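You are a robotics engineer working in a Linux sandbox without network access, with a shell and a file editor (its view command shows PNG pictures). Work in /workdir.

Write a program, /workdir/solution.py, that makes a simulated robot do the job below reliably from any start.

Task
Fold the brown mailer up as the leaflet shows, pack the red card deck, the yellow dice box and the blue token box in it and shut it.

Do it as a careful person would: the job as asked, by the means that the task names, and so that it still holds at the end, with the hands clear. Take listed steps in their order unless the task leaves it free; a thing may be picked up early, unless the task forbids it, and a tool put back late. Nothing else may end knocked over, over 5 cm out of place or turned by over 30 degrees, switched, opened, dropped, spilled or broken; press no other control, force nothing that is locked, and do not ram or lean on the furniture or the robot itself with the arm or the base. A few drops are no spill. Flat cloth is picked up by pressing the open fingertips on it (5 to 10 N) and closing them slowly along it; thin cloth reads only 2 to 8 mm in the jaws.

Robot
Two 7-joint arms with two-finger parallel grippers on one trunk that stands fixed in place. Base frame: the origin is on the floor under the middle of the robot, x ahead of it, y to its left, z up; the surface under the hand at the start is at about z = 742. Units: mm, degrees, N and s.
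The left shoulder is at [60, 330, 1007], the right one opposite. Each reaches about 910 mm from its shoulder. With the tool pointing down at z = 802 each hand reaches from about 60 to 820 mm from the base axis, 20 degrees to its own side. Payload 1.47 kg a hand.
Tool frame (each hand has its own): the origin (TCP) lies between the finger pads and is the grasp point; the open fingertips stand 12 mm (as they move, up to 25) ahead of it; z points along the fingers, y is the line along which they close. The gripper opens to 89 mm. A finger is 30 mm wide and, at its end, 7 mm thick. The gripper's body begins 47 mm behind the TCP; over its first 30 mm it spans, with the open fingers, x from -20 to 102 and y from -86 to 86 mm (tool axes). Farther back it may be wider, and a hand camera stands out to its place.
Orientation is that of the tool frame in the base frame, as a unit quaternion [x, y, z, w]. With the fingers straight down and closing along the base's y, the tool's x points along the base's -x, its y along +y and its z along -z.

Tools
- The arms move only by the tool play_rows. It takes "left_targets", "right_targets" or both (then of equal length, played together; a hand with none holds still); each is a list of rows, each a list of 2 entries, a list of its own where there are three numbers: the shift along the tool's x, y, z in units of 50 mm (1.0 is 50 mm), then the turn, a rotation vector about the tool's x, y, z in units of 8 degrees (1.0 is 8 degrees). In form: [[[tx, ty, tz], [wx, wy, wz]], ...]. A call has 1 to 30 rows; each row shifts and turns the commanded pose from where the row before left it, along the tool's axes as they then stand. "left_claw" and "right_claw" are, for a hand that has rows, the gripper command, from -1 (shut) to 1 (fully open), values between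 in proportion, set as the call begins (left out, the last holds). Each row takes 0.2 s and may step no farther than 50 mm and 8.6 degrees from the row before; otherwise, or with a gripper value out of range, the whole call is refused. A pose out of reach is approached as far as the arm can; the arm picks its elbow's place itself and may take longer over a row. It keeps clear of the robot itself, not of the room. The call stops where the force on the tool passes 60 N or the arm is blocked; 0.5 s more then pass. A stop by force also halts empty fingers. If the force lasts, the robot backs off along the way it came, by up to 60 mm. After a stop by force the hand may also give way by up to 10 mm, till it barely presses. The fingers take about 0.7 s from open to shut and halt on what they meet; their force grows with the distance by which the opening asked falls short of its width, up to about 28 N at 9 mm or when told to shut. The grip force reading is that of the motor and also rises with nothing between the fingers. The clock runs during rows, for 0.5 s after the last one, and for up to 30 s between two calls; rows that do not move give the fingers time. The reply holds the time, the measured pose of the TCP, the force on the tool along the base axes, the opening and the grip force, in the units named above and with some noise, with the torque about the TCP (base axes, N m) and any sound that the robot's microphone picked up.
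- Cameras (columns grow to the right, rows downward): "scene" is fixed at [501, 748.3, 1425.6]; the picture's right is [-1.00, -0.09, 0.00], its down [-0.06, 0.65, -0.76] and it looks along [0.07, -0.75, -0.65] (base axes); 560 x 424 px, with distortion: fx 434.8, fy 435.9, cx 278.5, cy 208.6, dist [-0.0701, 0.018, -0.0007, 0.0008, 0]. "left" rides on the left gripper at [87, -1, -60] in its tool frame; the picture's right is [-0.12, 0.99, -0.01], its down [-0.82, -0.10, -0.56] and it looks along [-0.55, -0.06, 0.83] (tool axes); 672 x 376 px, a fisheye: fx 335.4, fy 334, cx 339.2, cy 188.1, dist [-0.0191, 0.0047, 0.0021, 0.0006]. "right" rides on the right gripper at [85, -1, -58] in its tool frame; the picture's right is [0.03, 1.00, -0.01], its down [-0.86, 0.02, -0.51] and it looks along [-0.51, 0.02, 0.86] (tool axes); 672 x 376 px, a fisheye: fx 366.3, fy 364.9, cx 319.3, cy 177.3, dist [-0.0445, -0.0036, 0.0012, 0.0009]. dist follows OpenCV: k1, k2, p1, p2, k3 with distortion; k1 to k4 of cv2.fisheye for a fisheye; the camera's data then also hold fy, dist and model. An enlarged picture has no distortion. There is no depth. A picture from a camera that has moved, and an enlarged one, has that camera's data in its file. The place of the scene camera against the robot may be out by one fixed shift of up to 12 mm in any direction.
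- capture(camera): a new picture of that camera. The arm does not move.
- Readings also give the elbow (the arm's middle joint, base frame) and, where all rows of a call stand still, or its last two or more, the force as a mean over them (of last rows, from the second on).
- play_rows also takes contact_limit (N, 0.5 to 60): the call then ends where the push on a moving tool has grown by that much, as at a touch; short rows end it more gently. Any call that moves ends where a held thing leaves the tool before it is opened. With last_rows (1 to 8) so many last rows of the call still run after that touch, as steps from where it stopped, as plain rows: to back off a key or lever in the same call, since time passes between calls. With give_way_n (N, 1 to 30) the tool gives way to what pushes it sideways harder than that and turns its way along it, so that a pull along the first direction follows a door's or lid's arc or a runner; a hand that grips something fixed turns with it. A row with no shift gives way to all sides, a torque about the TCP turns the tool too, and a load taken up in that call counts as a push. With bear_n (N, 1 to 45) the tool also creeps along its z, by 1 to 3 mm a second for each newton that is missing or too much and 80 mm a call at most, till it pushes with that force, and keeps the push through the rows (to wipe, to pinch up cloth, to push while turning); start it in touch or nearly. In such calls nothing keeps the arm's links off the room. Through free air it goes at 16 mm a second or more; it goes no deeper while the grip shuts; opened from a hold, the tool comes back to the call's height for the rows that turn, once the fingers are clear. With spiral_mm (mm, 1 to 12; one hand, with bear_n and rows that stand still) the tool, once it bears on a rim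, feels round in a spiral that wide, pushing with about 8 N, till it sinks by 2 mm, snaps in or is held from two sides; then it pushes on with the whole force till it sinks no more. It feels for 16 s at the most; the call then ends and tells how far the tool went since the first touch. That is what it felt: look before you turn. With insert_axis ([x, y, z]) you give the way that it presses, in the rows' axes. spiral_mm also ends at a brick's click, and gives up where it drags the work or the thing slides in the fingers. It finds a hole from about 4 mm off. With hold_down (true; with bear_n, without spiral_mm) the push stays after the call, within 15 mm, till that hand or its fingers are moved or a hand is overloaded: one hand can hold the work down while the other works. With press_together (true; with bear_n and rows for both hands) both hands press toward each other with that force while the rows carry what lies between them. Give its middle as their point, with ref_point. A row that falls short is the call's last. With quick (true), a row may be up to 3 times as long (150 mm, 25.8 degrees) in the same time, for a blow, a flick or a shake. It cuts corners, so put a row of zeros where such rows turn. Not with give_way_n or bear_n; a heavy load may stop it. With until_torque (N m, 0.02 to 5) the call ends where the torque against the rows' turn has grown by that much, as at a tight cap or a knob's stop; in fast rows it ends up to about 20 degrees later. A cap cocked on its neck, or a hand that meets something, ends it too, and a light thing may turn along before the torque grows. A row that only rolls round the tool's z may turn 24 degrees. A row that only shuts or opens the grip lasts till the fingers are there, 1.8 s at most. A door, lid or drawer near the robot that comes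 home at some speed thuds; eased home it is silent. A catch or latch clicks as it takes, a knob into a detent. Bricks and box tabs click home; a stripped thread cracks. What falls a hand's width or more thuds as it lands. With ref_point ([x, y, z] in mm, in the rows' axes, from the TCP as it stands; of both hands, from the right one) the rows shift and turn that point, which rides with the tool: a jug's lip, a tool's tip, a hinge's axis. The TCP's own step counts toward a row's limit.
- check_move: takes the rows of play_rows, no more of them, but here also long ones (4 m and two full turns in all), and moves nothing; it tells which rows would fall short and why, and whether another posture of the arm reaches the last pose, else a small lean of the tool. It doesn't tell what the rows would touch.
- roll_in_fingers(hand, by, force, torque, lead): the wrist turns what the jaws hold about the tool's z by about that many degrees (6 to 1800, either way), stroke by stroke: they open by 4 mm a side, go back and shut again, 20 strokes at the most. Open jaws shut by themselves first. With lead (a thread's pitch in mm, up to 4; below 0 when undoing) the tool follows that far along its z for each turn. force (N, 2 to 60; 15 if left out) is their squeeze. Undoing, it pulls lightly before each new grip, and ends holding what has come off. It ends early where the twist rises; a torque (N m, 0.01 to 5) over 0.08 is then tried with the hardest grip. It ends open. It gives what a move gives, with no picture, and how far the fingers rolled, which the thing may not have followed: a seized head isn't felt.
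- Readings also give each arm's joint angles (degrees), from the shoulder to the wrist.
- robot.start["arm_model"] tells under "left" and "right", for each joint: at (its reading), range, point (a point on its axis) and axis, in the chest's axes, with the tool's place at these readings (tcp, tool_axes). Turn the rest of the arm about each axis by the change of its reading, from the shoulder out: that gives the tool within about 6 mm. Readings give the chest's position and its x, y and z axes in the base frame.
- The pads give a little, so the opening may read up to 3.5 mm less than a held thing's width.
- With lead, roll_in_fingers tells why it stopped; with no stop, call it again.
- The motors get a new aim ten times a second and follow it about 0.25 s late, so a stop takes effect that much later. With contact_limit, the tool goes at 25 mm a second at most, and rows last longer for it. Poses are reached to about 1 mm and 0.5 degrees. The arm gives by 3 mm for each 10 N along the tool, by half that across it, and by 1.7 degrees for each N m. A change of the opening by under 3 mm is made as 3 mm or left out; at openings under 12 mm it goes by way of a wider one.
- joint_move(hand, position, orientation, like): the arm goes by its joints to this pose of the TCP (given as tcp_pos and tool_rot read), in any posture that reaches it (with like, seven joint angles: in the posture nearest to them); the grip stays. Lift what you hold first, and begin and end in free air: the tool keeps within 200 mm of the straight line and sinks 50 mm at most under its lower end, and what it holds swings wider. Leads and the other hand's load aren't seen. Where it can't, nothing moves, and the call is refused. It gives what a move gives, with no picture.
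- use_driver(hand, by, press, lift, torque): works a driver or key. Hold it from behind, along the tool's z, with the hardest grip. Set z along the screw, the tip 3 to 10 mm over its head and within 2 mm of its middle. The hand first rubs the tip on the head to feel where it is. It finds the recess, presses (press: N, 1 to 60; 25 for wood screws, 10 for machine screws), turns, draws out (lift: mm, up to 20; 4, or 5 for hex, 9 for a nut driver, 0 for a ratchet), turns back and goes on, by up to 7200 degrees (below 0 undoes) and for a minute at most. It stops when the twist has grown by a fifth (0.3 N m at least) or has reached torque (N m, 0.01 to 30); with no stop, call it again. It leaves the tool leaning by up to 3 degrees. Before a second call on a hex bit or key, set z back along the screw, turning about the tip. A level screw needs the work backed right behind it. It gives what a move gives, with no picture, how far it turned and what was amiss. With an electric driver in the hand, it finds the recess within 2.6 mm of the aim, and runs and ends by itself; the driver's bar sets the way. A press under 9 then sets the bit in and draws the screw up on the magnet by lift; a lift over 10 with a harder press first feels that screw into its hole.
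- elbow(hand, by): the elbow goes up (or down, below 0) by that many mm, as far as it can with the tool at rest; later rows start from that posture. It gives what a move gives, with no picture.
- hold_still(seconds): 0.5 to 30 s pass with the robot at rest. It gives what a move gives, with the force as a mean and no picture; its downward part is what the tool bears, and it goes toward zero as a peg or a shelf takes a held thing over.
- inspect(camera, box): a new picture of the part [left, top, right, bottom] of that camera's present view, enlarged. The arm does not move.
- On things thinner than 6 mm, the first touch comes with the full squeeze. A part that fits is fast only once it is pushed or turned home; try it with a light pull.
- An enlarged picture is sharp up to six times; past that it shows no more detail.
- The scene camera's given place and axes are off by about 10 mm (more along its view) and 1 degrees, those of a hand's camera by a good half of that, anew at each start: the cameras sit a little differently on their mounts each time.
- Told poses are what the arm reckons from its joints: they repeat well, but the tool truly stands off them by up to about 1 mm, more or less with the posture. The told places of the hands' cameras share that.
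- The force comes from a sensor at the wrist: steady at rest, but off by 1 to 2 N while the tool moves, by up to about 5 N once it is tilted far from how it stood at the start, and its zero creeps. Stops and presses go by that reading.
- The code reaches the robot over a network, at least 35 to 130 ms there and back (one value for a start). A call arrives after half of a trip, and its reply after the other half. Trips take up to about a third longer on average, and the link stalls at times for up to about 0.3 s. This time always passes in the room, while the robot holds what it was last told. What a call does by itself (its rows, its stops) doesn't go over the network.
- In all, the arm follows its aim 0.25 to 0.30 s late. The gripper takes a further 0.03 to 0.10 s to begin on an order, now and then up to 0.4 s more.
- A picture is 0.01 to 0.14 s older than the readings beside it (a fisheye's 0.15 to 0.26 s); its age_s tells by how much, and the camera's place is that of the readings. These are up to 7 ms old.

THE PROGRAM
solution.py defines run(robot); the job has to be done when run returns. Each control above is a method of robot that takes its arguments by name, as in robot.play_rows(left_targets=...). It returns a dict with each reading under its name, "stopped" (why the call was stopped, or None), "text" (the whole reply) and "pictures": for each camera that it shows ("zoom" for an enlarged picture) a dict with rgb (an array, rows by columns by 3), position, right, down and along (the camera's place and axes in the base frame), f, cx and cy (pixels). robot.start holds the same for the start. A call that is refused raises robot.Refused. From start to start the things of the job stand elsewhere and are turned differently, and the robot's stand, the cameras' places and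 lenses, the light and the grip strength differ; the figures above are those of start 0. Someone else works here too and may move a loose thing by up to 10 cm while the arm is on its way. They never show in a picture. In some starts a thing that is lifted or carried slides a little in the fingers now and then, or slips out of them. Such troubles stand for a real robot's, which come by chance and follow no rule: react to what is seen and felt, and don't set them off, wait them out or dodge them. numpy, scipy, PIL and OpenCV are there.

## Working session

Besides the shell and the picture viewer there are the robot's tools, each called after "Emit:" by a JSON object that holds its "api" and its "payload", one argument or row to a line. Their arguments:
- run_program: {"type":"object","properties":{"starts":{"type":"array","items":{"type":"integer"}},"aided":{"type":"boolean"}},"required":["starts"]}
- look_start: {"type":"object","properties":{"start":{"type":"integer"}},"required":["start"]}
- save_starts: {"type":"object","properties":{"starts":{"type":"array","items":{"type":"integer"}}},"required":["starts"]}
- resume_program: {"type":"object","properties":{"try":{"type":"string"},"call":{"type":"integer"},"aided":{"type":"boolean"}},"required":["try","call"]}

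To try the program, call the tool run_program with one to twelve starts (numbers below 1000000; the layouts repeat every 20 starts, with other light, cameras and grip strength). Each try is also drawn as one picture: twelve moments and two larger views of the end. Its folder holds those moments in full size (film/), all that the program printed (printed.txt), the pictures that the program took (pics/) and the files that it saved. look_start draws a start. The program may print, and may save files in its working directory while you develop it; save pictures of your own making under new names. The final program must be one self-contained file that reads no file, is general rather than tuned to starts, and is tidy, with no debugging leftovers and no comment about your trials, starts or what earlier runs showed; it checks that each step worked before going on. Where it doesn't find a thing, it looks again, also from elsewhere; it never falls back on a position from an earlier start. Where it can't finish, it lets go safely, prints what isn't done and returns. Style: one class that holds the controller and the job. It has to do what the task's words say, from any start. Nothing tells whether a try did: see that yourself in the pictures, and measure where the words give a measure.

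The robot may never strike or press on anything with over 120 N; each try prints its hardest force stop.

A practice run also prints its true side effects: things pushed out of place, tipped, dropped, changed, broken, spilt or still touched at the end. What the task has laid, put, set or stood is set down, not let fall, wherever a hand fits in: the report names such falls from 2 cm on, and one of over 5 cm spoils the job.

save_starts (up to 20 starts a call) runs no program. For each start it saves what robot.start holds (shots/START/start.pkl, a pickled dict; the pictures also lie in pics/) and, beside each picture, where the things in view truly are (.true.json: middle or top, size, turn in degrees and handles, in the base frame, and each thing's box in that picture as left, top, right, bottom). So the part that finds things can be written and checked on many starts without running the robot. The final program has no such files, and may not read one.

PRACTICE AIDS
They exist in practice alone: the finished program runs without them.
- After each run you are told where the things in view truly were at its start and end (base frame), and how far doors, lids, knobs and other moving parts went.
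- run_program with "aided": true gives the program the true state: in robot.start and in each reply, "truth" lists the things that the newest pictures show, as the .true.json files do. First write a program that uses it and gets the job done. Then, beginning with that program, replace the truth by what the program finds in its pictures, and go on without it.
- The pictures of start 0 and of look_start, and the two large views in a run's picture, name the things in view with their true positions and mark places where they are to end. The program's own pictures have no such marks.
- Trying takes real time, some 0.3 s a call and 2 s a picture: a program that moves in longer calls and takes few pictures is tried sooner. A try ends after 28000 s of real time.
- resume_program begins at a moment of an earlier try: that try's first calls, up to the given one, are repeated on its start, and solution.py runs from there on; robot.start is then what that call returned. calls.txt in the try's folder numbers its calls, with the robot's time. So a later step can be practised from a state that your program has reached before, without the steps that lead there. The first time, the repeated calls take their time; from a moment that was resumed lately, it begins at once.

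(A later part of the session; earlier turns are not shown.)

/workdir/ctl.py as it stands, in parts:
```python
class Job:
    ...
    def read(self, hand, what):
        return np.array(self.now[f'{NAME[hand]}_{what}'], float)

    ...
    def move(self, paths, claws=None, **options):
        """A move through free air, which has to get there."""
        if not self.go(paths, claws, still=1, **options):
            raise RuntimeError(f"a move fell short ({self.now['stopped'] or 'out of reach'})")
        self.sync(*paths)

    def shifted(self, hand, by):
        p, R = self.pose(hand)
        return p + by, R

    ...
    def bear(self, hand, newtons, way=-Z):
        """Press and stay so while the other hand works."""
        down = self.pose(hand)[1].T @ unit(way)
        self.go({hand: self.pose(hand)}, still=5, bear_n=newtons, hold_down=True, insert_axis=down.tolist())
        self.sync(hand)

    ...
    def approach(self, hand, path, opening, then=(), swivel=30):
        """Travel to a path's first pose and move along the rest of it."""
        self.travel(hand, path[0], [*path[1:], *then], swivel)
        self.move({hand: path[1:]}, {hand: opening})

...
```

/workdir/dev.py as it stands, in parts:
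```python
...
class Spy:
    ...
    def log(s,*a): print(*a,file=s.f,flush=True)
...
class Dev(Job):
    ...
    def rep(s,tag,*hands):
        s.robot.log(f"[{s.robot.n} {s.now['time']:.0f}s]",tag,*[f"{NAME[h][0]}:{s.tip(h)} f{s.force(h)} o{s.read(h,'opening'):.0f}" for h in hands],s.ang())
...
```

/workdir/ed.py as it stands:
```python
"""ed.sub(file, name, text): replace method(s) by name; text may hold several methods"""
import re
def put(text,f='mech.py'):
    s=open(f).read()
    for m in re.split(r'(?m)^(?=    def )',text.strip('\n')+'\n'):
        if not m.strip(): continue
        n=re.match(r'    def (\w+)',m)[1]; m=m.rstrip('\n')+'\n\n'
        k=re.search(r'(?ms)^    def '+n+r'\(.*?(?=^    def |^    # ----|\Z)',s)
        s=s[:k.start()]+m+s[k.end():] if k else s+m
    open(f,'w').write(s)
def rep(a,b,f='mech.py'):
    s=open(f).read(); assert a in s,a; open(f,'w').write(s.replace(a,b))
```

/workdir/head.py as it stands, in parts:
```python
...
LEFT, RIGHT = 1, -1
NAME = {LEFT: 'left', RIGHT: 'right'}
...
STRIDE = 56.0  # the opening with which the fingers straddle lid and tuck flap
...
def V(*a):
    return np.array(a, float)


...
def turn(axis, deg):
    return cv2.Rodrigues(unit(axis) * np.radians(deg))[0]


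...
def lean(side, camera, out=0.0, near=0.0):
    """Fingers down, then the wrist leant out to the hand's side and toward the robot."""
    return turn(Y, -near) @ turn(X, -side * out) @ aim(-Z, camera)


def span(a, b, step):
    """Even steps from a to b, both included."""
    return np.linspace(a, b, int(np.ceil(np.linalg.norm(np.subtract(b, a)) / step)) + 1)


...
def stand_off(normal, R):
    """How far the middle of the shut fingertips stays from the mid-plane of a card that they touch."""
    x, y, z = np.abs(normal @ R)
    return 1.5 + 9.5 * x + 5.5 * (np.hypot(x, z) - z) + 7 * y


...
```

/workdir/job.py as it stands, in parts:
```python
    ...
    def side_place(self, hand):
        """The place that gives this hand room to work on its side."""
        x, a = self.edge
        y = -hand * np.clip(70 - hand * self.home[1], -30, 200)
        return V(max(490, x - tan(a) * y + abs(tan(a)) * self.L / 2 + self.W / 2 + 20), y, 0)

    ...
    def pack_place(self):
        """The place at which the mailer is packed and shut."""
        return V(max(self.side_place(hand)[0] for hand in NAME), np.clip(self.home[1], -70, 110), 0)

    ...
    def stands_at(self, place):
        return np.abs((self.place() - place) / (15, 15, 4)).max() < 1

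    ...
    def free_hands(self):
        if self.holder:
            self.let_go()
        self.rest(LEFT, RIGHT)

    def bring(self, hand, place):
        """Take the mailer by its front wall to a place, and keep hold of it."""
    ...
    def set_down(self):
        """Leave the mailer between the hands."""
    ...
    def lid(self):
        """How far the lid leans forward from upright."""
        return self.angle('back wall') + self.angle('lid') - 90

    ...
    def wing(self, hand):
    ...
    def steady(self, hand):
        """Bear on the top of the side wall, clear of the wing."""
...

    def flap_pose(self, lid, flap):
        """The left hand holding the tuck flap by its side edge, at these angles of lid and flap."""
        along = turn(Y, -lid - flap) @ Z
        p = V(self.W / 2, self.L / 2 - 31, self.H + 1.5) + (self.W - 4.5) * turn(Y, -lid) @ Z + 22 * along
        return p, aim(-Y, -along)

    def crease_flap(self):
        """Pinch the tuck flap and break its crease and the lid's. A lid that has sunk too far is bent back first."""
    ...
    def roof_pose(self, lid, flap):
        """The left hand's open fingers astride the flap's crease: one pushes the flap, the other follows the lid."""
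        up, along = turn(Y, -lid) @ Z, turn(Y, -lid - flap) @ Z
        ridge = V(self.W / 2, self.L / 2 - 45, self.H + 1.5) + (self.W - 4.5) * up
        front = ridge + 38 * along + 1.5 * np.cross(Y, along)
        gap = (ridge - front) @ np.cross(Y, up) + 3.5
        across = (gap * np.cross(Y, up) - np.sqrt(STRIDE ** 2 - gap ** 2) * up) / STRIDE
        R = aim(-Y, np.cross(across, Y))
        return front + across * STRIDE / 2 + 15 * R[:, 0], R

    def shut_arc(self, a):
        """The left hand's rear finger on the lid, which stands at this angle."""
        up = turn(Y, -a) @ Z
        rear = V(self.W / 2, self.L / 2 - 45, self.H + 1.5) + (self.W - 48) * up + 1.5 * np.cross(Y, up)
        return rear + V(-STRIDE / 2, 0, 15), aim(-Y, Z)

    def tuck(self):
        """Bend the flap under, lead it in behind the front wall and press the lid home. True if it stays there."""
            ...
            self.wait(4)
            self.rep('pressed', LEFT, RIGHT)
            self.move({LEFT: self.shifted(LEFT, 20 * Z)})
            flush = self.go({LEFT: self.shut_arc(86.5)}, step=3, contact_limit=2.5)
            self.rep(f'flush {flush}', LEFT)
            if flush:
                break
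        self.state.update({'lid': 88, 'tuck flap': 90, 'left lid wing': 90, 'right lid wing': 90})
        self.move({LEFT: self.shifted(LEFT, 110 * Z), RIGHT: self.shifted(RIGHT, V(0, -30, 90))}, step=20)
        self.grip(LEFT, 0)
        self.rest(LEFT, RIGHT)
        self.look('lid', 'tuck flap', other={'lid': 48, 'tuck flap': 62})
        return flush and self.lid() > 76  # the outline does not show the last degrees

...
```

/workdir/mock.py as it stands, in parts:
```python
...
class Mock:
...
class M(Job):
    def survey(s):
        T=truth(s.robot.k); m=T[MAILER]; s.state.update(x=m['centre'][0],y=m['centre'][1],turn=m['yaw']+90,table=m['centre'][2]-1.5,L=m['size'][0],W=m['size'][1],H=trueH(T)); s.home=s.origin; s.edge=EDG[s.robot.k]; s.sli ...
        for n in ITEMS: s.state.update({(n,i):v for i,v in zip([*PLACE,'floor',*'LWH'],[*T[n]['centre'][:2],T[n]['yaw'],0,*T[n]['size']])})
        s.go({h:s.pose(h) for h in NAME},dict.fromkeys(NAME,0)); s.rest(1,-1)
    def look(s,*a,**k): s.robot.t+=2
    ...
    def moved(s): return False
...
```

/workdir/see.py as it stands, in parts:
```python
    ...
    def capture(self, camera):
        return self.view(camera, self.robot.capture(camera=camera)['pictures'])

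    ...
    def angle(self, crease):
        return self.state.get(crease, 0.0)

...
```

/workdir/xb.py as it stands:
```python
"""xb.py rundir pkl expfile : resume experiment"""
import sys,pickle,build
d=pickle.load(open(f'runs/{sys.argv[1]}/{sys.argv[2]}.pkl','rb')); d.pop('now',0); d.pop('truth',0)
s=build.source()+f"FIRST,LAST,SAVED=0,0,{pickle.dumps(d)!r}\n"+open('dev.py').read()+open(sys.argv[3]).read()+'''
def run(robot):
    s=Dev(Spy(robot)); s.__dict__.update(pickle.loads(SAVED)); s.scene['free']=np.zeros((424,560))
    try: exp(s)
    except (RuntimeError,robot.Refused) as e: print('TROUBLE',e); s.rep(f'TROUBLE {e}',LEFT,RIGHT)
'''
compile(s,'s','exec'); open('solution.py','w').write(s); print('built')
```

```bash
cd /workdir && grep " 87 " runs/082_start32/log.txt | sed 's/  */ /g'; cat > x1.py <<'E'
def exp(s):
    self=s
    s.steady(RIGHT)
    s.crease_flap()
    apex = 2 * np.degrees(np.arcsin((self.H - 6) / 2 / (self.W - 4.5)))
    entry = V(90 - apex, 90 + apex / 2)
    start = V(self.lid(), self.angle('tuck flap') + 5)
    led = entry + V((-20, -4), (-14, 7), (-8, 15), (-3, 15), (2, 13), (8, 8))
    A=[*span(start, led[0], 10), *led[1:]]
    path = [self.roof_pose(*angles) for angles in A]
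    p, R = path[0]
    self.approach(LEFT, [(p + 35 * R[:, 0] + 70 * Y, R), (p + 35 * R[:, 0], R)], STRIDE, path[::4], 50)
    s.robot.log(entry,s.L,s.W,s.H)
    for a,q in zip(A,path):
        s.move({LEFT:q},step=6); s.rep(f'{a}',LEFT,RIGHT)
        if a[0]>entry[0]-9: s.robot.inspect(camera='scene',box=[150,100,400,300]); s.robot.capture(camera='left')
E
python3 xb.py 066_start32 look482 x1.py
```

```text
[22 789s] 87 l:[-34.8 55.2 90.5] f[-0.4 -0.8 2.2] o56 r:[ -2.4 -93.9 73.1] f[-2.5 -0.1 38.4] o0 LLW=97 LWT=86 L=86 RLW=95 RWT=85 TF=52 M=[ 8.4 -1.4 1.6] -3 t0
[56 861s] 87 l:[-34.6 55.7 90.3] f[-0.3 0.1 3.6] o56 r:[ -2.9 -94.7 73. ] f[-1.8 -0.1 36.1] o0 LLW=97 LWT=86 L=86 RLW=95 RWT=85 TF=52 M=[ 8.2 -1.3 1.6] -2 t0
[95 935s] 87 l:[-34.9 55.5 90.8] f[ 0.3 -0.6 3.8] o56 r:[ -3.6 -93.6 73.3] f[-1.8 1.6 37.7] o0 LLW=97 LWT=86 L=85 RLW=95 RWT=85 TF=54 M=[ 6. -0.9 1.6] -1 t0
[133 1015s] 87 l:[-35. 54.1 90. ] f[-2. -1.4 2.1] o56 r:[ -3.9 -92.9 73. ] f[-3.6 1.1 36.3] o0 LLW=97 LWT=86 L=86 RLW=95 RWT=85 TF=94 M=[ 3.4 -0.6 1.6] -1 t0
built
```

Emit:
{"api": "resume_program", "payload": {
  "try": "066_start32",
  "call": 482,
  "aided": true
}}

```text
start 32: the program ran to its end; ended at 796 s after 40 calls; force stops 0; side effects: order flap is still touched; order right side is still touched; order right roll is still touched; picture: runs/083_start32/film.png
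truly, at the start (base frame, mm): brown mailer middle [555.0, -46.0, 748.0], turned -107.0 degrees; red card deck middle [728.0, -399.0, 754.0], turned -27.0 degrees; brown mailer inside top [558.0, -47.0, 749.0], turned -107.0 degrees; yellow dice box middle [525.0, 363.0, 754.0], turned -9.0 degrees; blue token box middle [638.0, -293.0, 754.0], turned -155.0 degrees; brown mailer left front ear middle [505.0, 96.0, 748.0], turned to -0.0 degrees (shut 90.0, open 0.0); brown mailer right inner wall middle [494.0, -246.0, 748.0], turned to 0.0 degrees (shut 90.0, open 0.0); brown mailer front wall middle [469.0, -20.0, 748.0], turned to 0.0 degrees (shut 90.0, open 0.0); brown mailer right wall top middle [505.0, -211.0, 748.0], turned to 0.0 degrees (shut 90.0, open 0.0); brown mailer right front ear middle [435.0, -137.0, 748.0], turned to -0.0 degrees (shut 90.0, open 0.0); brown mailer right outer wall middle [516.0, -175.0, 748.0], turned to -0.0 degrees (shut 90.0, open 0.0); brown mailer left outer wall middle [594.0, 83.0, 748.0], turned to -0.0 degrees (shut 90.0, open 0.0); brown mailer left wall top middle [604.0, 119.0, 748.0], turned to 0.0 degrees (shut 90.0, open 0.0); brown mailer right back ear middle [604.0, -188.0, 748.0], turned to 0.0 degrees (shut 90.0, open 0.0); brown mailer left inner wall middle [615.0, 154.0, 748.0], turned to 0.0 degrees (shut 90.0, open 0.0); brown mailer left back ear middle [674.0, 45.0, 748.0], turned to 0.0 degrees (shut 90.0, open 0.0)
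truly, at the end (base frame, mm): brown mailer middle [510.0, -45.0, 748.0], turned -96.0 degrees; brown mailer right wall top middle [500.0, -141.0, 816.0], turned to 84.7 degrees (shut 90.0, open 0.0); brown mailer right lid wing middle [500.0, -131.0, 806.0], turned to 94.7 degrees (shut 90.0, open 0.0); brown mailer left wall top middle [519.0, 52.0, 816.0], turned to 85.6 degrees (shut 90.0, open 0.0); brown mailer right outer wall middle [500.0, -144.0, 782.0], turned to 90.3 degrees (shut 90.0, open 0.0); brown mailer left lid wing middle [517.0, 41.0, 806.0], turned to 96.8 degrees (shut 90.0, open 0.0); brown mailer right inner wall middle [500.0, -137.0, 783.0], turned to 94.6 degrees (shut 90.0, open 0.0); brown mailer right back ear middle [531.0, -144.0, 781.0], turned to 90.0 degrees (shut 90.0, open 0.0); brown mailer left front ear middle [489.0, 55.0, 780.0], turned to 89.5 degrees (shut 90.0, open 0.0); brown mailer left inner wall middle [519.0, 48.0, 783.0], turned to 93.8 degrees (shut 90.0, open 0.0); brown mailer left outer wall middle [520.0, 55.0, 782.0], turned to 89.6 degrees (shut 90.0, open 0.0); brown mailer tuck flap middle [449.0, -39.0, 818.0], turned to 78.1 degrees (shut 90.0, open 0.0); brown mailer lid middle [515.0, -45.0, 831.0], turned to 75.5 degrees (shut 90.0, open 0.0); brown mailer front wall middle [455.0, -39.0, 782.0], turned to 90.6 degrees (shut 90.0, open 0.0); brown mailer back wall middle [565.0, -50.0, 782.0], turned to 88.8 degrees (shut 90.0, open 0.0)
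truly, parts that move: brown mailer left front ear turns from 90 (shut) to 0 (open) degrees: -0 at the start, -0 to 89.5 on the way, 89.5 at the end; brown mailer right inner wall turns from 90 (shut) to 0 (open) degrees: 0 at the start, 0 to 94.6 on the way, 94.6 at the end; brown mailer front wall turns from 90 (shut) to 0 (open) degrees: 0 at the start, 0 to 90.6 on the way, 90.6 at the end; brown mailer right wall top turns from 90 (shut) to 0 (open) degrees: 0 at the start, 0 to 84.7 on the way, 84.7 at the end; brown mailer right front ear turns from 90 (shut) to 0 (open) degrees: -0 at the start, -0 to -0 on the way, -0 at the end; brown mailer right outer wall turns from 90 (shut) to 0 (open) degrees: -0 at the start, -0 to 90.4 on the way, 90.3 at the end; brown mailer left outer wall turns from 90 (shut) to 0 (open) degrees: -0 at the start, -0 to 89.6 on the way, 89.6 at the end; brown mailer left wall top turns from 90 (shut) to 0 (open) degrees: 0 at the start, 0 to 85.6 on the way, 85.6 at the end
```

```bash
cd /workdir && cut -c1-220 runs/083_start32/log.txt | sed 's/  */ /g; s/LWT=86//; s/RWT=85//' | head -24; ls runs/083_start32/pics/*.png | tail -8
```

```text
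[4 747s] steady r:[ -2.5 -93. 73. ] f[-8. -1.9 38.4] o0 LLW=97  L=53 RLW=95  TF=42 M=[2.9 0.7 1.6] -0 t0
[8 748s] LOOK 0.98 [497.1 -43.4 -1.4] err[-0.9 1.6 0.6] L=55 TF=40 LWT=90(86) LLW=90(97) RWT=90(85) RLW=90(95)
[11 754s] pinched l:[-52.9 69. 130.1] f[-0.8 -1. 0.4] o3 LLW=97  L=54 RLW=95  TF=40 M=[ 0.9 -0.6 1.6] -1 t0
[15 770s] creased l:[-31.3 69.3 138.8] f[-1.3 -1.6 -1. ] o3 r:[ -4.5 -95. 72.8] f[-5.9 -0.3 37.2] o0 LLW=97  L=42 RLW=95  TF=80 M=[ 1.9 -0.6 1.6] -1 t0
[18 776s] out l:[ -4.7 114.4 175.7] f[-1.3 -0.4 0.4] o20 LLW=97  L=23 RLW=95  TF=46 M=[ 1.9 -0.6 1.6] -1 t0
[ 55.6 107.2] 200.4880360887634 110.17793245614621 68.41569893417518
[21 781s] [22. 52.] l:[ 11. 56.4 177. ] f[-0.9 -0.6 0.3] o56 r:[ -4.3 -95.4 72.9] f[-6.3 -1.3 37.3] o0 LLW=97  L=26 RLW=95  TF=47 M=[ 1.9 -0.6 1.6] -1 t0
[22 782s] [24.3 60.5] l:[ 5.4 55.1 172.4] f[-0.9 -0.3 0.8] o56 r:[ -4.3 -95.5 72.8] f[-6.3 -1.1 37.1] o0 LLW=97  L=30 RLW=95  TF=48 M=[ 1.9 -0.6 1.6] -1 t0
[23 784s] [26.5 69.1] l:[ 1.6 55. 167.4] f[-1.7 -0.6 1. ] o56 r:[ -4.2 -95.5 72.8] f[-6.3 -1.1 37.1] o0 LLW=97  L=34 RLW=95  TF=51 M=[ 1.9 -0.6 1.6] -1 t0
[24 785s] [28.8 77.6] l:[ -1.5 55.1 160.4] f[-1.5 -0.8 1. ] o56 r:[ -4.2 -95.5 72.8] f[-6.2 -1.1 37.1] o0 LLW=97  L=38 RLW=95  TF=58 M=[ 1.9 -0.6 1.6] -1 t0
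[25 786s] [31.1 86.1] l:[ -4.3 55.3 154.1] f[-3.1 -1. 2.7] o56 r:[ -4.2 -95.5 72.8] f[-6.1 -1.1 37. ] o0 LLW=97  L=41 RLW=95  TF=66 M=[ 1.9 -0.6 1.6] -1 t0
[26 788s] [33.4 94.6] l:[ -4.1 54.9 146.5] f[-4.3 -0.4 3.4] o56 r:[ -3.7 -95.3 72.7] f[-4.8 -0.1 36.3] o0 LLW=97  L=45 RLW=95  TF=77 M=[ 3.9 -0.5 1.6] -1 t0
[27 789s] [ 35.6 103.2] l:[ -2.4 55.9 139.4] f[-3.9 -0.1 2.8] o56 r:[ -2.8 -95.2 72.7] f[-4.2 -0. 36.9] o0 BW=88 LLW=97  L=49 RLW=95  TF=82 M=[ 5.9 -0.5 1.6] -2 t0
[28 790s] [ 41.6 114.2] l:[ -3.7 56.1 127. ] f[-4.7 1.8 2.3] o57 r:[ -1.6 -95.7 72.2] f[-3.5 -1.1 37.9] o0 BW=88 LLW=97  L=57 RLW=95  TF=84 M=[ 9.9 -0.4 1.6] -4 t0
[29 791s] [ 47.6 122.2] l:[ -2.9 56. 117.7] f[-5.6 3.2 2.9] o57 r:[ -0.7 -96. 72.3] f[-2.5 -0.6 38. ] o0 BW=88 LLW=97  L=62 RLW=95  TF=89 M=[11.9 -1.3 1.6] -4 t0
[32 793s] [ 52.6 122.2] l:[ -6.3 55. 112.8] f[-4.6 1.5 2.3] o57 r:[ -0.6 -96.1 72.3] f[-2.3 -0.5 37.9] o0 BW=88 LIW=94 LLW=97  L=66 RLW=95  TF=88 M=[12.9 -1.3 1.6] -5 t0
[35 794s] [ 57.6 120.2] l:[-12. 54.9 107.4] f[-4.3 1.6 2. ] o57 r:[ -0.6 -96.1 72.3] f[-2.1 -0.7 37.6] o0 BW=88 LIW=94 LLW=97  L=71 RLW=95  TF=83 M=[12.9 -1.3 1.6] -5 t0
[38 796s] [ 63.6 115.2] l:[-18.7 55.4 101.6] f[-3.6 0.7 1.5] o56 r:[ -0.6 -96.1 72.3] f[-2.3 -0.7 37.9] o0 LLW=97  L=76 RLW=95  TF=78 M=[12.9 -1.3 1.6] -5 t0
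runs/083_start32/pics/565_zoom.png
runs/083_start32/pics/566_left.png
runs/083_start32/pics/568_zoom.png
runs/083_start32/pics/569_left.png
runs/083_start32/pics/571_zoom.png
runs/083_start32/pics/572_left.png
runs/083_start32/pics/574_zoom.png
runs/083_start32/pics/575_left.png
```

```bash
cd /workdir && python3 - <<'E'
from ed import *
put('''
    def steady(self):
        """With the right hand, bear on the top of the side wall, clear of the wing."""
        R = lean(RIGHT, X, out=52)
        p = V(-5, 6 - self.L / 2, self.H + 9)
        self.approach(RIGHT, [(p + V(-20, -70, 90), R), (p + V(-10, -40, 30), R), (p + 5 * Z, R)], 0, [self.backstop()])
        self.bear(RIGHT, 22)
        self.rep('steady', RIGHT)
        if self.moved():
            raise RuntimeError('the mailer is not where it was to be held')

    def shut(self):
        if self.lid() < 15:
            self.set_down()
        for _ in range(2):
            if self.lid() < 56 or self.angle('tuck flap') < 80:
                self.steady()
                self.crease_flap()
                self.back_up()
            if self.tuck():
                return
        raise RuntimeError('the lid does not stay shut')
''','job.py')
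rep('''    def flap_pose(self''','''    def backstop(self):
        """The right hand's fingertips behind the back wall, in line with the push on the flap."""
        R = turn(Z, 20) @ lean(RIGHT, X, out=52)
        return V(self.W / 2 - 2 + stand_off(X, R), self.L / 2 - 31, 42), R

    def back_up(self):
        """Take the right hand from the side wall round to the back, so that the mailer cannot slide away."""
        (p, R), clear = self.backstop(), self.shifted(RIGHT, V(0, -30, 30))
        self.move({RIGHT: [clear, (V(p[0] + 35, *clear[0][1:]), R), (p + 30 * X, R)]})
        if self.moved():
            raise RuntimeError('the mailer is not where it was to be held')
        self.move({RIGHT: self.backstop()}, step=8)
        self.rep('backed', RIGHT)

    def flap_pose(self''','job.py')
rep("RIGHT: self.shifted(RIGHT, V(0, -30, 90))}, step=20)","RIGHT: self.shifted(RIGHT, V(50, -120, 130))}, step=30)",'job.py')
E
OMP_NUM_THREADS=1 python3 mock.py "[0,3,6,7,11,12,16,17]" 99 | grep -v "front_wall\|ear\|stray\|overfold\|back_wall" | cut -c1-150
cat > x1.py <<'E'
def exp(s):
    self=s
    s.steady()
    s.crease_flap()
    s.back_up()
    apex = 2 * np.degrees(np.arcsin((self.H - 6) / 2 / (self.W - 4.5)))
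    entry = V(90 - apex, 90 + apex / 2)
    start = V(self.lid(), self.angle('tuck flap') + 5)
    led = entry + V((-20, -4), (-14, 7), (-8, 15), (-3, 15), (2, 13), (8, 8))
    A=[*span(start, led[0], 10), *led[1:]]
    path = [self.roof_pose(*angles) for angles in A]
    for a in span(entry[0] + 13, 87, 5): A.append(V(a,0)); path.append(self.shut_arc(a))
    p, R = path[0]
    self.approach(LEFT, [(p + 35 * R[:, 0] + 70 * Y, R), (p + 35 * R[:, 0], R)], STRIDE, path[::4], 50)
    for a,q in zip(A,path):
        s.move({LEFT:q},step=6); s.rep(f'{a}',LEFT,RIGHT)
E
python3 xb.py 066_start32 look482 x1.py
```

```text
204 slide.go Rcard -3 right lid wing r12 n=1 [17]
506 raise_side.go Rsing -6 [ -75.    3.   88.  133.   15.   45. -165.] n=1 [16]
555 straddle.go arms -1  n=1 [11]
592 roll.move Lsing -4 [ -56.   -1.   83.  128.    1.   53. -154.] n=1 [7]
791 back_up.move Rerr -17  n=1 [17]
791 back_up.move Rsing -3 [ 9. 82. 44. 33.  9. 71. -5.] n=1 [17]
794 back_up.move Rerr -12  n=1 [17]
794 back_up.move Rsing -9 [20. 91. 52. 19.  0. 70. -1.] n=1 [17]
807 crease_flap.approach Ldis -19  n=1 [7]
853 tuck.move Lcard -6 left outer wall r8 n=8 [7, 6, 0, 3, 11, 12]
865 tuck.move Rsing -12 [ 7. 78. 53. 23.  1. 85.  1.] n=1 [17]
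built
```

Emit:
{"api": "resume_program", "payload": {
  "try": "066_start32",
  "call": 482,
  "aided": true
}}

```text
start 32: the program ran to its end; ended at 805 s after 42 calls; force stops 0; side effects: order lid is still touched; picture: runs/084_start32/film.png
truly, at the start (base frame, mm): brown mailer middle [555.0, -46.0, 748.0], turned -107.0 degrees; red card deck middle [728.0, -399.0, 754.0], turned -27.0 degrees; brown mailer inside top [558.0, -47.0, 749.0], turned -107.0 degrees; yellow dice box middle [525.0, 363.0, 754.0], turned -9.0 degrees; blue token box middle [638.0, -293.0, 754.0], turned -155.0 degrees; brown mailer left front ear middle [505.0, 96.0, 748.0], turned to -0.0 degrees (shut 90.0, open 0.0); brown mailer right inner wall middle [494.0, -246.0, 748.0], turned to 0.0 degrees (shut 90.0, open 0.0); brown mailer front wall middle [469.0, -20.0, 748.0], turned to 0.0 degrees (shut 90.0, open 0.0); brown mailer right wall top middle [505.0, -211.0, 748.0], turned to 0.0 degrees (shut 90.0, open 0.0); brown mailer right front ear middle [435.0, -137.0, 748.0], turned to -0.0 degrees (shut 90.0, open 0.0); brown mailer right outer wall middle [516.0, -175.0, 748.0], turned to -0.0 degrees (shut 90.0, open 0.0); brown mailer left outer wall middle [594.0, 83.0, 748.0], turned to -0.0 degrees (shut 90.0, open 0.0); brown mailer left wall top middle [604.0, 119.0, 748.0], turned to 0.0 degrees (shut 90.0, open 0.0); brown mailer right back ear middle [604.0, -188.0, 748.0], turned to 0.0 degrees (shut 90.0, open 0.0); brown mailer left inner wall middle [615.0, 154.0, 748.0], turned to 0.0 degrees (shut 90.0, open 0.0); brown mailer left back ear middle [674.0, 45.0, 748.0], turned to 0.0 degrees (shut 90.0, open 0.0)
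truly, at the end (base frame, mm): brown mailer middle [496.0, -45.0, 748.0], turned -91.0 degrees; red card deck middle [503.0, -46.0, 757.0], turned -1.0 degrees; brown mailer inside top [500.0, -45.0, 749.0], turned -91.0 degrees; yellow dice box middle [504.0, -46.0, 772.0], turned 179.0 degrees; blue token box middle [504.0, -47.0, 787.0], turned -1.0 degrees; brown mailer left wall top middle [498.0, 52.0, 816.0], turned to 85.6 degrees (shut 90.0, open 0.0); brown mailer left lid wing middle [497.0, 41.0, 794.0], turned to 96.7 degrees (shut 90.0, open 0.0); brown mailer back wall middle [550.0, -46.0, 782.0], turned to 91.1 degrees (shut 90.0, open 0.0); brown mailer left inner wall middle [498.0, 48.0, 783.0], turned to 93.8 degrees (shut 90.0, open 0.0); brown mailer left outer wall middle [498.0, 55.0, 782.0], turned to 89.6 degrees (shut 90.0, open 0.0); brown mailer lid middle [496.0, -45.0, 819.0], turned to 85.4 degrees (shut 90.0, open 0.0); brown mailer tuck flap middle [424.0, -44.0, 799.0], turned to 54.4 degrees (shut 90.0, open 0.0); brown mailer front wall middle [441.0, -44.0, 782.0], turned to 90.7 degrees (shut 90.0, open 0.0); brown mailer right inner wall middle [494.0, -139.0, 783.0], turned to 94.7 degrees (shut 90.0, open 0.0); brown mailer right wall top middle [494.0, -143.0, 817.0], turned to 84.7 degrees (shut 90.0, open 0.0); brown mailer right outer wall middle [494.0, -146.0, 782.0], turned to 89.6 degrees (shut 90.0, open 0.0)
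truly, parts that move: brown mailer left front ear turns from 90 (shut) to 0 (open) degrees: -0 at the start, -0 to -0 on the way, -0 at the end; brown mailer right inner wall turns from 90 (shut) to 0 (open) degrees: 0 at the start, 0 to 94.7 on the way, 94.7 at the end; brown mailer front wall turns from 90 (shut) to 0 (open) degrees: 0 at the start, 0 to 91.1 on the way, 90.7 at the end; brown mailer right wall top turns from 90 (shut) to 0 (open) degrees: 0 at the start, 0 to 84.7 on the way, 84.7 at the end; brown mailer right front ear turns from 90 (shut) to 0 (open) degrees: -0 at the start, -0 to -0 on the way, -0 at the end; brown mailer right outer wall turns from 90 (shut) to 0 (open) degrees: -0 at the start, -0 to 90.3 on the way, 89.6 at the end; brown mailer left outer wall turns from 90 (shut) to 0 (open) degrees: -0 at the start, -0 to 89.6 on the way, 89.6 at the end; brown mailer left wall top turns from 90 (shut) to 0 (open) degrees: 0 at the start, 0 to 85.6 on the way, 85.6 at the end
```

```bash
cd /workdir && cut -c1-220 runs/084_start32/log.txt | sed 's/  */ /g; s/LWT=86//; s/RWT=85//; s/LLW=97//; s/RLW=95//' | head -30; cat > /tmp/pp.py <<'E'
import sys; sys.path.insert(0,'/workdir'); sys.argv=['x']
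import mock
from mock import *
for k in range(20):
    r=Mock(k); s=r.job=M(r); r.step=''; s.survey(); print(k,s.home[:2],V(*s.edge),s.pack_place(),s.side_place(1),s.side_place(-1))
E
python3 /tmp/pp.py | sed 's/  */ /g; s/\.//g'
```

```text
[3 745s] steady r:[ -3.7 -92.3 73.5] f[-3.7 0.2 14.6] o0   L=53   TF=42 M=[1.9 0.6 1.6] 1 t0
[7 746s] LOOK 0.98 [496.2 -43.6 -1.3] err[-0.8 1.4 -0.3] L=55 TF=40 LWT=90(86) LLW=90(97) RWT=90(85) RLW=90(95)
[10 752s] pinched l:[-53.3 69.1 129.3] f[-1.3 -1.1 0.6] o3   L=55   TF=39 M=[ 1.8 -1.4 1.6] -1 t0
[14 768s] creased l:[-31.6 69.5 137.1] f[-1.8 -1.6 0.4] o3 r:[ -5. -93.9 73.6] f[-2.1 0.9 22.8] o0   L=43   TF=79 M=[ 2.8 -0.3 1.6] -1 t0
[17 773s] out l:[ -5.4 115. 176.3] f[-0.8 -0.6 0. ] o20   L=24   TF=46 M=[ 2.8 -0.3 1.6] -1 t0
[22 777s] LOOK 0.83 [497.6 -46.6 -1.6] err[-1.4 -2.6 0.4] L=24 TF=44 LWT=90(86) LIW=90(94) LLW=91(97) RWT=90(85) RIW=90(95) RLW=89(95)
[23 780s] backed r:[68.7 68.6 42.3] f[-0.7 1.3 0.1] o0 LIW=94   L=24 RIW=95  TF=46 M=[-1.6 1.6 1.6] 1 t0
[26 785s] [23.7 48.9] l:[ 8.4 56. 176.5] f[-0.8 -0.7 0.4] o56 r:[68.9 68.7 42.2] f[-0.8 1.5 -0.3] o0 LIW=94   L=25 RIW=95  TF=46 M=[-1.6 2.6 1.6] 1 t0
[27 786s] [25.7 58. ] l:[ 3.6 54.3 173.3] f[-0.9 -0.6 0.6] o56 r:[68.8 68.8 42.2] f[-0.9 1.5 -0.3] o0 LIW=94   L=29 RIW=95  TF=47 M=[-1.6 1.6 1.6] 1 t0
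[28 788s] [27.7 67. ] l:[ -0.4 55.8 165.7] f[-0.9 -0.5 0.5] o56 r:[68.9 68.7 42.2] f[-0.5 1.5 -0.1] o0 LIW=94   L=35 RIW=95  TF=49 M=[-1.6 2.6 1.6] 1 t0
[29 789s] [29.7 76.1] l:[ -3.5 54.9 160.5] f[-2.1 -0.3 1.6] o56 r:[69.1 68.8 42.2] f[-0.3 1.5 -0.2] o0 LIW=94   L=40 RIW=95  TF=51 M=[-1.6 1.6 1.6] 1 t0
[30 790s] [31.7 85.1] l:[ -6. 55. 154.3] f[-3.3 -0.5 3.1] o56 r:[69.4 68.5 42.6] f[1.1 1. 0.2] o0 LIW=94   L=44 RIW=95  TF=58 M=[-0.6 1.6 1.6] 1 t0
[31 792s] [33.7 94.1] l:[ -6.6 54.5 146.8] f[-5.4 -1.1 4.2] o57 r:[70.6 68.2 42.6] f[3.1 1.4 0.4] o0 LIW=94   L=48 RIW=95  TF=74 M=[0.4 1.6 1.6] 1 t1
[32 793s] [ 35.6 103.2] l:[ -3.7 54.6 140.6] f[-7.5 -1. 5.3] o57 r:[72.1 67.9 42.5] f[ 5.5 2.7 -0.6] o0 LIW=94   L=52 RIW=95  TF=88 M=[0.4 1.6 3.6] 1 t3
[33 794s] [ 41.6 114.2] l:[ -5.6 54.1 128.5] f[-10.5 -0.9 6.6] o58 r:[74.1 66.3 42.4] f[ 8.6 2.3 -2.5] o0 LIW=94   L=61 RIW=95  TF=99 M=[-0.6 0.6 5.6] -0 t5
[34 796s] [ 47.6 122.2] l:[ -7.5 53.1 118.6] f[-16.6 -0.6 9.4] o59 r:[78.5 64. 43. ] f[12.7 0.3 -1.8] o0 LIW=94   L=64 RIW=95  TF=97 M=[ 5.5 -0.2 2.6] -1 t1
[35 797s] [ 52.6 122.2] l:[ -9.1 54. 114.7] f[-19.9 -0.5 10.2] o59 r:[81.2 63.1 43.1] f[16.3 1.3 -2.9] o0 LIW=94   L=68 RIW=95  TF=94 M=[ 8.5 -1.2 1.6] -1 t0
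[36 798s] [ 57.6 120.2] l:[-12.1 55.1 107.1] f[-22.2 -0.3 9.3] o60 r:[83. 61.8 43. ] f[18.6 0.6 -0.1] o0 LIW=94   L=72 RIW=95  TF=92 M=[10.5 -1.1 1.6] -3 t0
[37 799s] [ 63.6 115.2] l:[-18.6 55.9 101.1] f[-19.6 -1. 8.5] o59 r:[82.6 61.9 43. ] f[17.8 0.3 -0.2] o0 LIW=94   L=76 RIW=95  TF=88 M=[ 9.5 -0.1 1.6] -3 t0
[38 801s] [68.6 0. ] l:[-21.4 59.6 104. ] f[-7.6 -0.6 2.4] o57 r:[73.1 66.5 43. ] f[6.4 0.2 0.4] o0 LIW=94   L=72 RIW=95  TF=89 M=[0.3 3.6 1.6] -2 t0
[39 802s] [73.2 0. ] l:[-29.2 56.8 104.7] f[-3.8 -0.4 2.2] o56 r:[70.3 68.2 42.6] f[2.6 0.5 0.9] o0 LIW=94   L=72 RIW=95  TF=74 M=[-0.6 2.6 1.6] -0 t0
[40 803s] [77.8 0. ] l:[-32.1 55.3 99.7] f[-2.9 0.8 2.6] o57 r:[68.9 68.3 41.9] f[ 1. -0.1 0.6] o0 LIW=94   L=76 RIW=95  TF=66 M=[-0.6 1.6 1.6] 1 t0
[41 804s] [82.4 0. ] l:[-33.9 55.1 94.6] f[-1.7 -0. 3.3] o56 r:[68.2 69.2 41.9] f[-0.3 1.1 -0.1] o0 LIW=94   L=81 RIW=95  TF=55 M=[-1.6 1.6 1.6] 1 t0
[42 805s] [87. 0.] l:[-34.2 55. 89.9] f[-0.4 -0.8 3. ] o56 r:[68.4 69. 41.8] f[-1.1 1.3 -0.3] o0 LIW=94   L=85 RIW=95  TF=54 M=[-1.6 1.6 1.6] 1 t0
0 [495 3] [372 12] [490 3 0] [490 -67 0] [490 73 0]
1 [529 -87] [424 3] [510 -70 0] [ 510 -157 0] [503 -17 0]
2 [563 63] [404 14] [509 63 0] [509 -7 0] [490 133 0]
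3 [ 553 -158] [458 -8] [543 -70 0] [ 519 -200 0] [543 -30 0]
4 [586 144] [408 0] [490 110 0] [490 30 0] [490 200 0]
5 [556 121] [398 3] [490 110 0] [490 30 0] [490 191 0]
6 [ 466 -199] [414 -13] [511 -70 0] [ 490 -200 0] [511 -30 0]
7 [551 101] [402 3] [490 101 0] [490 30 0] [490 171 0]
8 [520 -38] [388 -10] [494 -38 0] [ 490 -108 0] [494 32 0]
9 [496 -46] [360 8] [490 -46 0] [ 490 -116 0] [490 24 0]
10 [478 -56] [392 -6] [490 -56 0] [ 490 -126 0] [490 14 0]
11 [588 -18] [456 -1] [533 -18 0] [530 -88 0] [533 52 0]
12 [555 -46] [394 4] [490 -46 0] [ 490 -116 0] [490 24 0]
13 [457 5] [368 5] [490 5 0] [490 -65 0] [490 75 0]
14 [512 91] [370 -1] [490 91 0] [490 21 0] [490 161 0]
15 [ 533 -137] [370 -11] [490 -70 0] [ 490 -200 0] [490 -30 0]
16 [ 499 -126] [388 -11] [490 -70 0] [ 490 -196 0] [490 -30 0]
17 [566 239] [478 9] [565 110 0] [565 30 0] [538 200 0]
18 [564 108] [440 -2] [524 108 0] [519 30 0] [524 178 0]
19 [ 480 -239] [418 -12] [513 -70 0] [ 490 -200 0] [513 -30 0]
```

```bash
cd /workdir && python3 - <<'E'
from ed import *
rep("front = ridge + 38 * along + 1.5 * np.cross(Y, along)","front = ridge + min(45, ridge[2] - self.H - 9) * along + 1.5 * np.cross(Y, along)",'job.py')
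rep('''        start = V(self.lid(), self.angle('tuck flap') + 5)
        if start[0] > 45:  # the flap is behind the wall already
            path = [self.shut_arc(a) for a in span(min(start[0], 80), 87, 3)]
        else:
            led = entry + V((-20, -4), (-14, 7), (-8, 15), (-3, 15), (2, 13), (8, 8))
            path = [self.roof_pose(*angles) for angles in [*span(start, led[0], 10), *led[1:]]]
''','''        if self.lid() > 45:  # the flap is behind the wall already
            path = [self.shut_arc(a) for a in span(min(self.lid(), 80), 87, 3)]
        else:
            bent = (24, 48), (33, 52), (40, 60), (43, 72), (43, 86), (42, 100)  # the lid gives way before the flap does
            led = entry + V((-15, 6), (-13, 15), (-8, 16), (-3, 15), (2, 12), (8, 6))
            path = [self.roof_pose(*angles) for angles in [*bent, *led]]
''','job.py')
put('''
    def set_down(self, place):
        """Leave the mailer at a place, with the hands clear of it."""
        for _ in range(4):
            if not self.holder and self.stands_at(place):
                return
            self.bring(self.holder or (LEFT if self.state['turn'] < 0 else RIGHT), place)
            self.free_hands()
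            self.look()
        raise RuntimeError('the mailer does not stay where it is put')

    def pack_place(self, leftmost=110):
        """The place between the hands at which the mailer is packed and shut."""
        return V(max(self.side_place(hand)[0] for hand in NAME), np.clip(self.home[1], -70, leftmost), 0)
''','job.py')
rep("                self.set_down()\n","                self.set_down(self.pack_place())\n",'job.py')
rep("            self.set_down()\n","            self.set_down(self.pack_place(leftmost=10))\n",'job.py')
rep("self.set_down\n","lambda: self.set_down(self.pack_place())\n",'tail.py')
E
OMP_NUM_THREADS=1 python3 mock.py "[3,4,7,11,17,18]" 99 | grep -v "front_wall\|ear\|stray\|overfold\|back_wall" | cut -c1-150
python3 - <<'E'
s=open('/workdir/x1.py').read()
import re
s=re.sub(r"    start = .*\n    led = .*\n    A=.*\n","""    bent = (24, 48), (33, 52), (40, 60), (43, 72), (43, 86), (42, 100)
    led = entry + V((-15, 6), (-13, 15), (-8, 16), (-3, 15), (2, 12), (8, 6))
    A=[*bent,*led]
""",s)
open('/workdir/x1.py','w').write(s)
E
python3 xb.py 066_start32 look482 x1.py
```

```text
204 slide.go Rcard -3 right lid wing r12 n=1 [17]
555 straddle.go arms -1  n=1 [11]
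592 roll.move Lsing -4 [ -56.   -1.   83.  128.    1.   53. -154.] n=2 [7, 4]
853 tuck.move Lcard -3 left outer wall r8 n=6 [7, 17, 3, 4, 11, 18]
built
```

Emit:
{"api": "resume_program", "payload": {
  "try": "066_start32",
  "call": 482,
  "aided": true
}}

```text
start 32: the program ran to its end; ended at 806 s after 42 calls; force stops 0; side effects: order lid is still touched; order flap is still touched; picture: runs/085_start32/film.png
truly, at the start (base frame, mm): brown mailer middle [555.0, -46.0, 748.0], turned -107.0 degrees; red card deck middle [728.0, -399.0, 754.0], turned -27.0 degrees; brown mailer inside top [558.0, -47.0, 749.0], turned -107.0 degrees; yellow dice box middle [525.0, 363.0, 754.0], turned -9.0 degrees; blue token box middle [638.0, -293.0, 754.0], turned -155.0 degrees; brown mailer left front ear middle [505.0, 96.0, 748.0], turned to -0.0 degrees (shut 90.0, open 0.0); brown mailer right inner wall middle [494.0, -246.0, 748.0], turned to 0.0 degrees (shut 90.0, open 0.0); brown mailer front wall middle [469.0, -20.0, 748.0], turned to 0.0 degrees (shut 90.0, open 0.0); brown mailer right wall top middle [505.0, -211.0, 748.0], turned to 0.0 degrees (shut 90.0, open 0.0); brown mailer right front ear middle [435.0, -137.0, 748.0], turned to -0.0 degrees (shut 90.0, open 0.0); brown mailer right outer wall middle [516.0, -175.0, 748.0], turned to -0.0 degrees (shut 90.0, open 0.0); brown mailer left outer wall middle [594.0, 83.0, 748.0], turned to -0.0 degrees (shut 90.0, open 0.0); brown mailer left wall top middle [604.0, 119.0, 748.0], turned to 0.0 degrees (shut 90.0, open 0.0); brown mailer right back ear middle [604.0, -188.0, 748.0], turned to 0.0 degrees (shut 90.0, open 0.0); brown mailer left inner wall middle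 [615.0, 154.0, 748.0], turned to 0.0 degrees (shut 90.0, open 0.0); brown mailer left back ear middle [674.0, 45.0, 748.0], turned to 0.0 degrees (shut 90.0, open 0.0)
truly, at the end (base frame, mm): brown mailer middle [489.0, -45.0, 748.0], turned -91.0 degrees; red card deck middle [496.0, -46.0, 757.0], turned -1.0 degrees; brown mailer inside top [493.0, -45.0, 749.0], turned -91.0 degrees; yellow dice box middle [497.0, -45.0, 772.0], turned 179.0 degrees; blue token box middle [498.0, -47.0, 787.0], turned -1.0 degrees; brown mailer left wall top middle [491.0, 52.0, 816.0], turned to 85.6 degrees (shut 90.0, open 0.0); brown mailer left lid wing middle [490.0, 41.0, 795.0], turned to 96.7 degrees (shut 90.0, open 0.0); brown mailer back wall middle [544.0, -46.0, 782.0], turned to 91.1 degrees (shut 90.0, open 0.0); brown mailer left inner wall middle [491.0, 49.0, 783.0], turned to 93.8 degrees (shut 90.0, open 0.0); brown mailer left outer wall middle [491.0, 56.0, 782.0], turned to 89.6 degrees (shut 90.0, open 0.0); brown mailer lid middle [490.0, -45.0, 820.0], turned to 84.4 degrees (shut 90.0, open 0.0); brown mailer tuck flap middle [437.0, -44.0, 794.0], turned to 94.9 degrees (shut 90.0, open 0.0); brown mailer front wall middle [434.0, -44.0, 782.0], turned to 89.5 degrees (shut 90.0, open 0.0); brown mailer right inner wall middle [488.0, -138.0, 783.0], turned to 94.7 degrees (shut 90.0, open 0.0); brown mailer right wall top middle [488.0, -142.0, 817.0], turned to 84.7 degrees (shut 90.0, open 0.0); brown mailer right outer wall middle [488.0, -145.0, 782.0], turned to 89.6 degrees (shut 90.0, open 0.0)
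truly, parts that move: brown mailer left front ear turns from 90 (shut) to 0 (open) degrees: -0 at the start, -0 to -0 on the way, -0 at the end; brown mailer right inner wall turns from 90 (shut) to 0 (open) degrees: 0 at the start, 0 to 94.7 on the way, 94.7 at the end; brown mailer front wall turns from 90 (shut) to 0 (open) degrees: 0 at the start, 0 to 90.6 on the way, 89.5 at the end; brown mailer right wall top turns from 90 (shut) to 0 (open) degrees: 0 at the start, 0 to 84.7 on the way, 84.7 at the end; brown mailer right front ear turns from 90 (shut) to 0 (open) degrees: -0 at the start, -0 to -0 on the way, -0 at the end; brown mailer right outer wall turns from 90 (shut) to 0 (open) degrees: -0 at the start, -0 to 90.3 on the way, 89.6 at the end; brown mailer left outer wall turns from 90 (shut) to 0 (open) degrees: -0 at the start, -0 to 89.6 on the way, 89.6 at the end; brown mailer left wall top turns from 90 (shut) to 0 (open) degrees: 0 at the start, 0 to 85.6 on the way, 85.6 at the end
```

```bash
cd /workdir && cut -c1-220 runs/085_start32/log.txt | sed 's/LWT=86//; s/RWT=85//; s/LLW=97//; s/RLW=95//; s/[LR]IW=9.//g; s/  */ /g' | tail -n +6 | head -30
```

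```text
[22 778s] LOOK 0.81 [497.7 -46.9 -1.6] err[-2.3 -2.9 0.4] L=24 TF=44 LWT=90(86) (94) LLW=92(97) RWT=90(85) (95) RLW=89(95)
[23 780s] backed r:[68.5 69.3 42.3] f[-0.8 1.5 0. ] o0 L=24 TF=45 M=[-1.8 2.9 1.6] 2 t0
[26 786s] (24, 48) l:[ 1.5 55.7 182.3] f[-0.9 -0.4 0.2] o56 r:[68.5 69.5 42.1] f[-0.7 1.4 0. ] o0 L=26 TF=45 M=[-1.8 2.9 1.6] 2 t0
[27 787s] (33, 52) l:[-16.5 55.2 171.6] f[-0.9 0.1 1. ] o56 r:[68.5 69.5 42.1] f[-0.9 1.1 -0.2] o0 L=35 TF=47 M=[-1.8 2.9 1.6] 1 t0
[28 789s] (40, 60) l:[-28.7 54.7 158.4] f[-1. -0.6 0.7] o56 r:[68.6 69.4 42.2] f[-0.7 1. -0.2] o0 L=43 TF=55 M=[-1.8 2.9 1.6] 1 t0
[29 790s] (43, 72) l:[-33.5 55.4 148.1] f[-2.8 -0.8 1.5] o56 r:[69.4 69.3 42.5] f[0.6 1. 0.3] o0 L=47 TF=66 M=[-1.8 2.9 1.6] 1 t0
[30 791s] (43, 86) l:[-29.4 55.2 141.6] f[-3.9 -0.2 1.9] o56 r:[69.4 69.2 42.5] f[1.3 0.7 0.6] o0 L=47 TF=82 M=[-0.8 2.9 1.6] 1 t0
[31 793s] (42, 100) l:[-19.6 54.9 134. ] f[-4.2 -0.9 2.2] o56 r:[69.7 69.2 42.5] f[2. 1. 0.5] o0 L=47 TF=100 M=[-0.8 2.9 1.6] 1 t0
[32 794s] [ 40.6 113.2] l:[ -8.9 55.3 127.5] f[-4.2 -0.6 2.8] o56 r:[69.9 69.1 42.5] f[2.3 1.2 0.3] o0 L=46 TF=115 M=[-0.8 2.9 1.6] 1 t0
[33 796s] [ 42.6 122.2] l:[ -4.2 54. 121.8] f[-8.2 -1. 4.1] o57 r:[73.1 68.1 42.5] f[ 6.4 1.6 -0.8] o0 L=52 TF=115 M=[0.3 1.9 4.6] 1 t3
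[34 797s] [ 47.6 123.2] l:[ -7.3 54.9 115.3] f[-9.2 -1.1 3.7] o57 r:[73.9 67.6 42.3] f[ 7.4 1.3 -1. ] o0 L=58 TF=115 M=[-0.7 1.9 5.6] -0 t4
[35 798s] [ 52.6 122.2] l:[-10. 55.2 109.4] f[-9.9 -0.9 3. ] o57 r:[74.4 67.2 42.3] f[ 8.1 1.2 -1.5] o0 L=64 TF=115 M=[-0.7 1.9 6.6] -0 t5
[36 799s] [ 57.6 119.2] l:[-15.9 55.5 103.6] f[-8.9 -1. 2.3] o57 r:[73.7 67.4 42.4] f[ 6.9 0.6 -0.6] o0 L=67 TF=115 M=[-0.8 2.9 3.6] -1 t3
[37 800s] [ 63.6 113.2] l:[-19.6 55.8 100.9] f[-6.2 -0.6 1.6] o57 r:[72. 67.8 42.6] f[4.5 0.7 0.1] o0 L=66 TF=115 M=[0.2 2.9 1.6] -0 t0
[38 802s] [68.6 0. ] l:[-26.4 57. 109.8] f[-0.4 -0.5 3.4] o56 r:[68.6 69.5 41.9] f[-0.8 1. -0.2] o0 L=61 TF=107 M=[-6.8 3.8 1.6] 1 t0
[39 803s] [73.2 0. ] l:[-32.8 54.5 103.6] f[-0.8 -0.2 3.1] o56 r:[68.8 69.3 42.1] f[-0.8 1. -0.2] o0 L=69 TF=104 M=[-9.7 0.7 1.6] 1 t0
[40 804s] [77.8 0. ] l:[-34.1 54.9 100.4] f[-1. -1.6 3.7] o56 r:[68.8 69.3 42.1] f[-0.8 1. -0.1] o0 L=73 TF=103 M=[-9.7 1.7 1.6] 1 t0
[41 805s] [82.4 0. ] l:[-35.3 55. 95.2] f[-2.4 -1.3 5. ] o56 r:[68.7 69.3 42.1] f[-0.8 1. -0.2] o0 L=79 TF=99 M=[-9.7 1.7 1.6] 1 t0
[42 806s] [87. 0.] l:[-34.8 55. 90.3] f[-1.5 -1.8 5.4] o57 r:[68.7 69.3 42.1] f[-0.8 1. -0.1] o0 L=84 TF=95 M=[-8.7 1.7 1.6] 1 t0
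```

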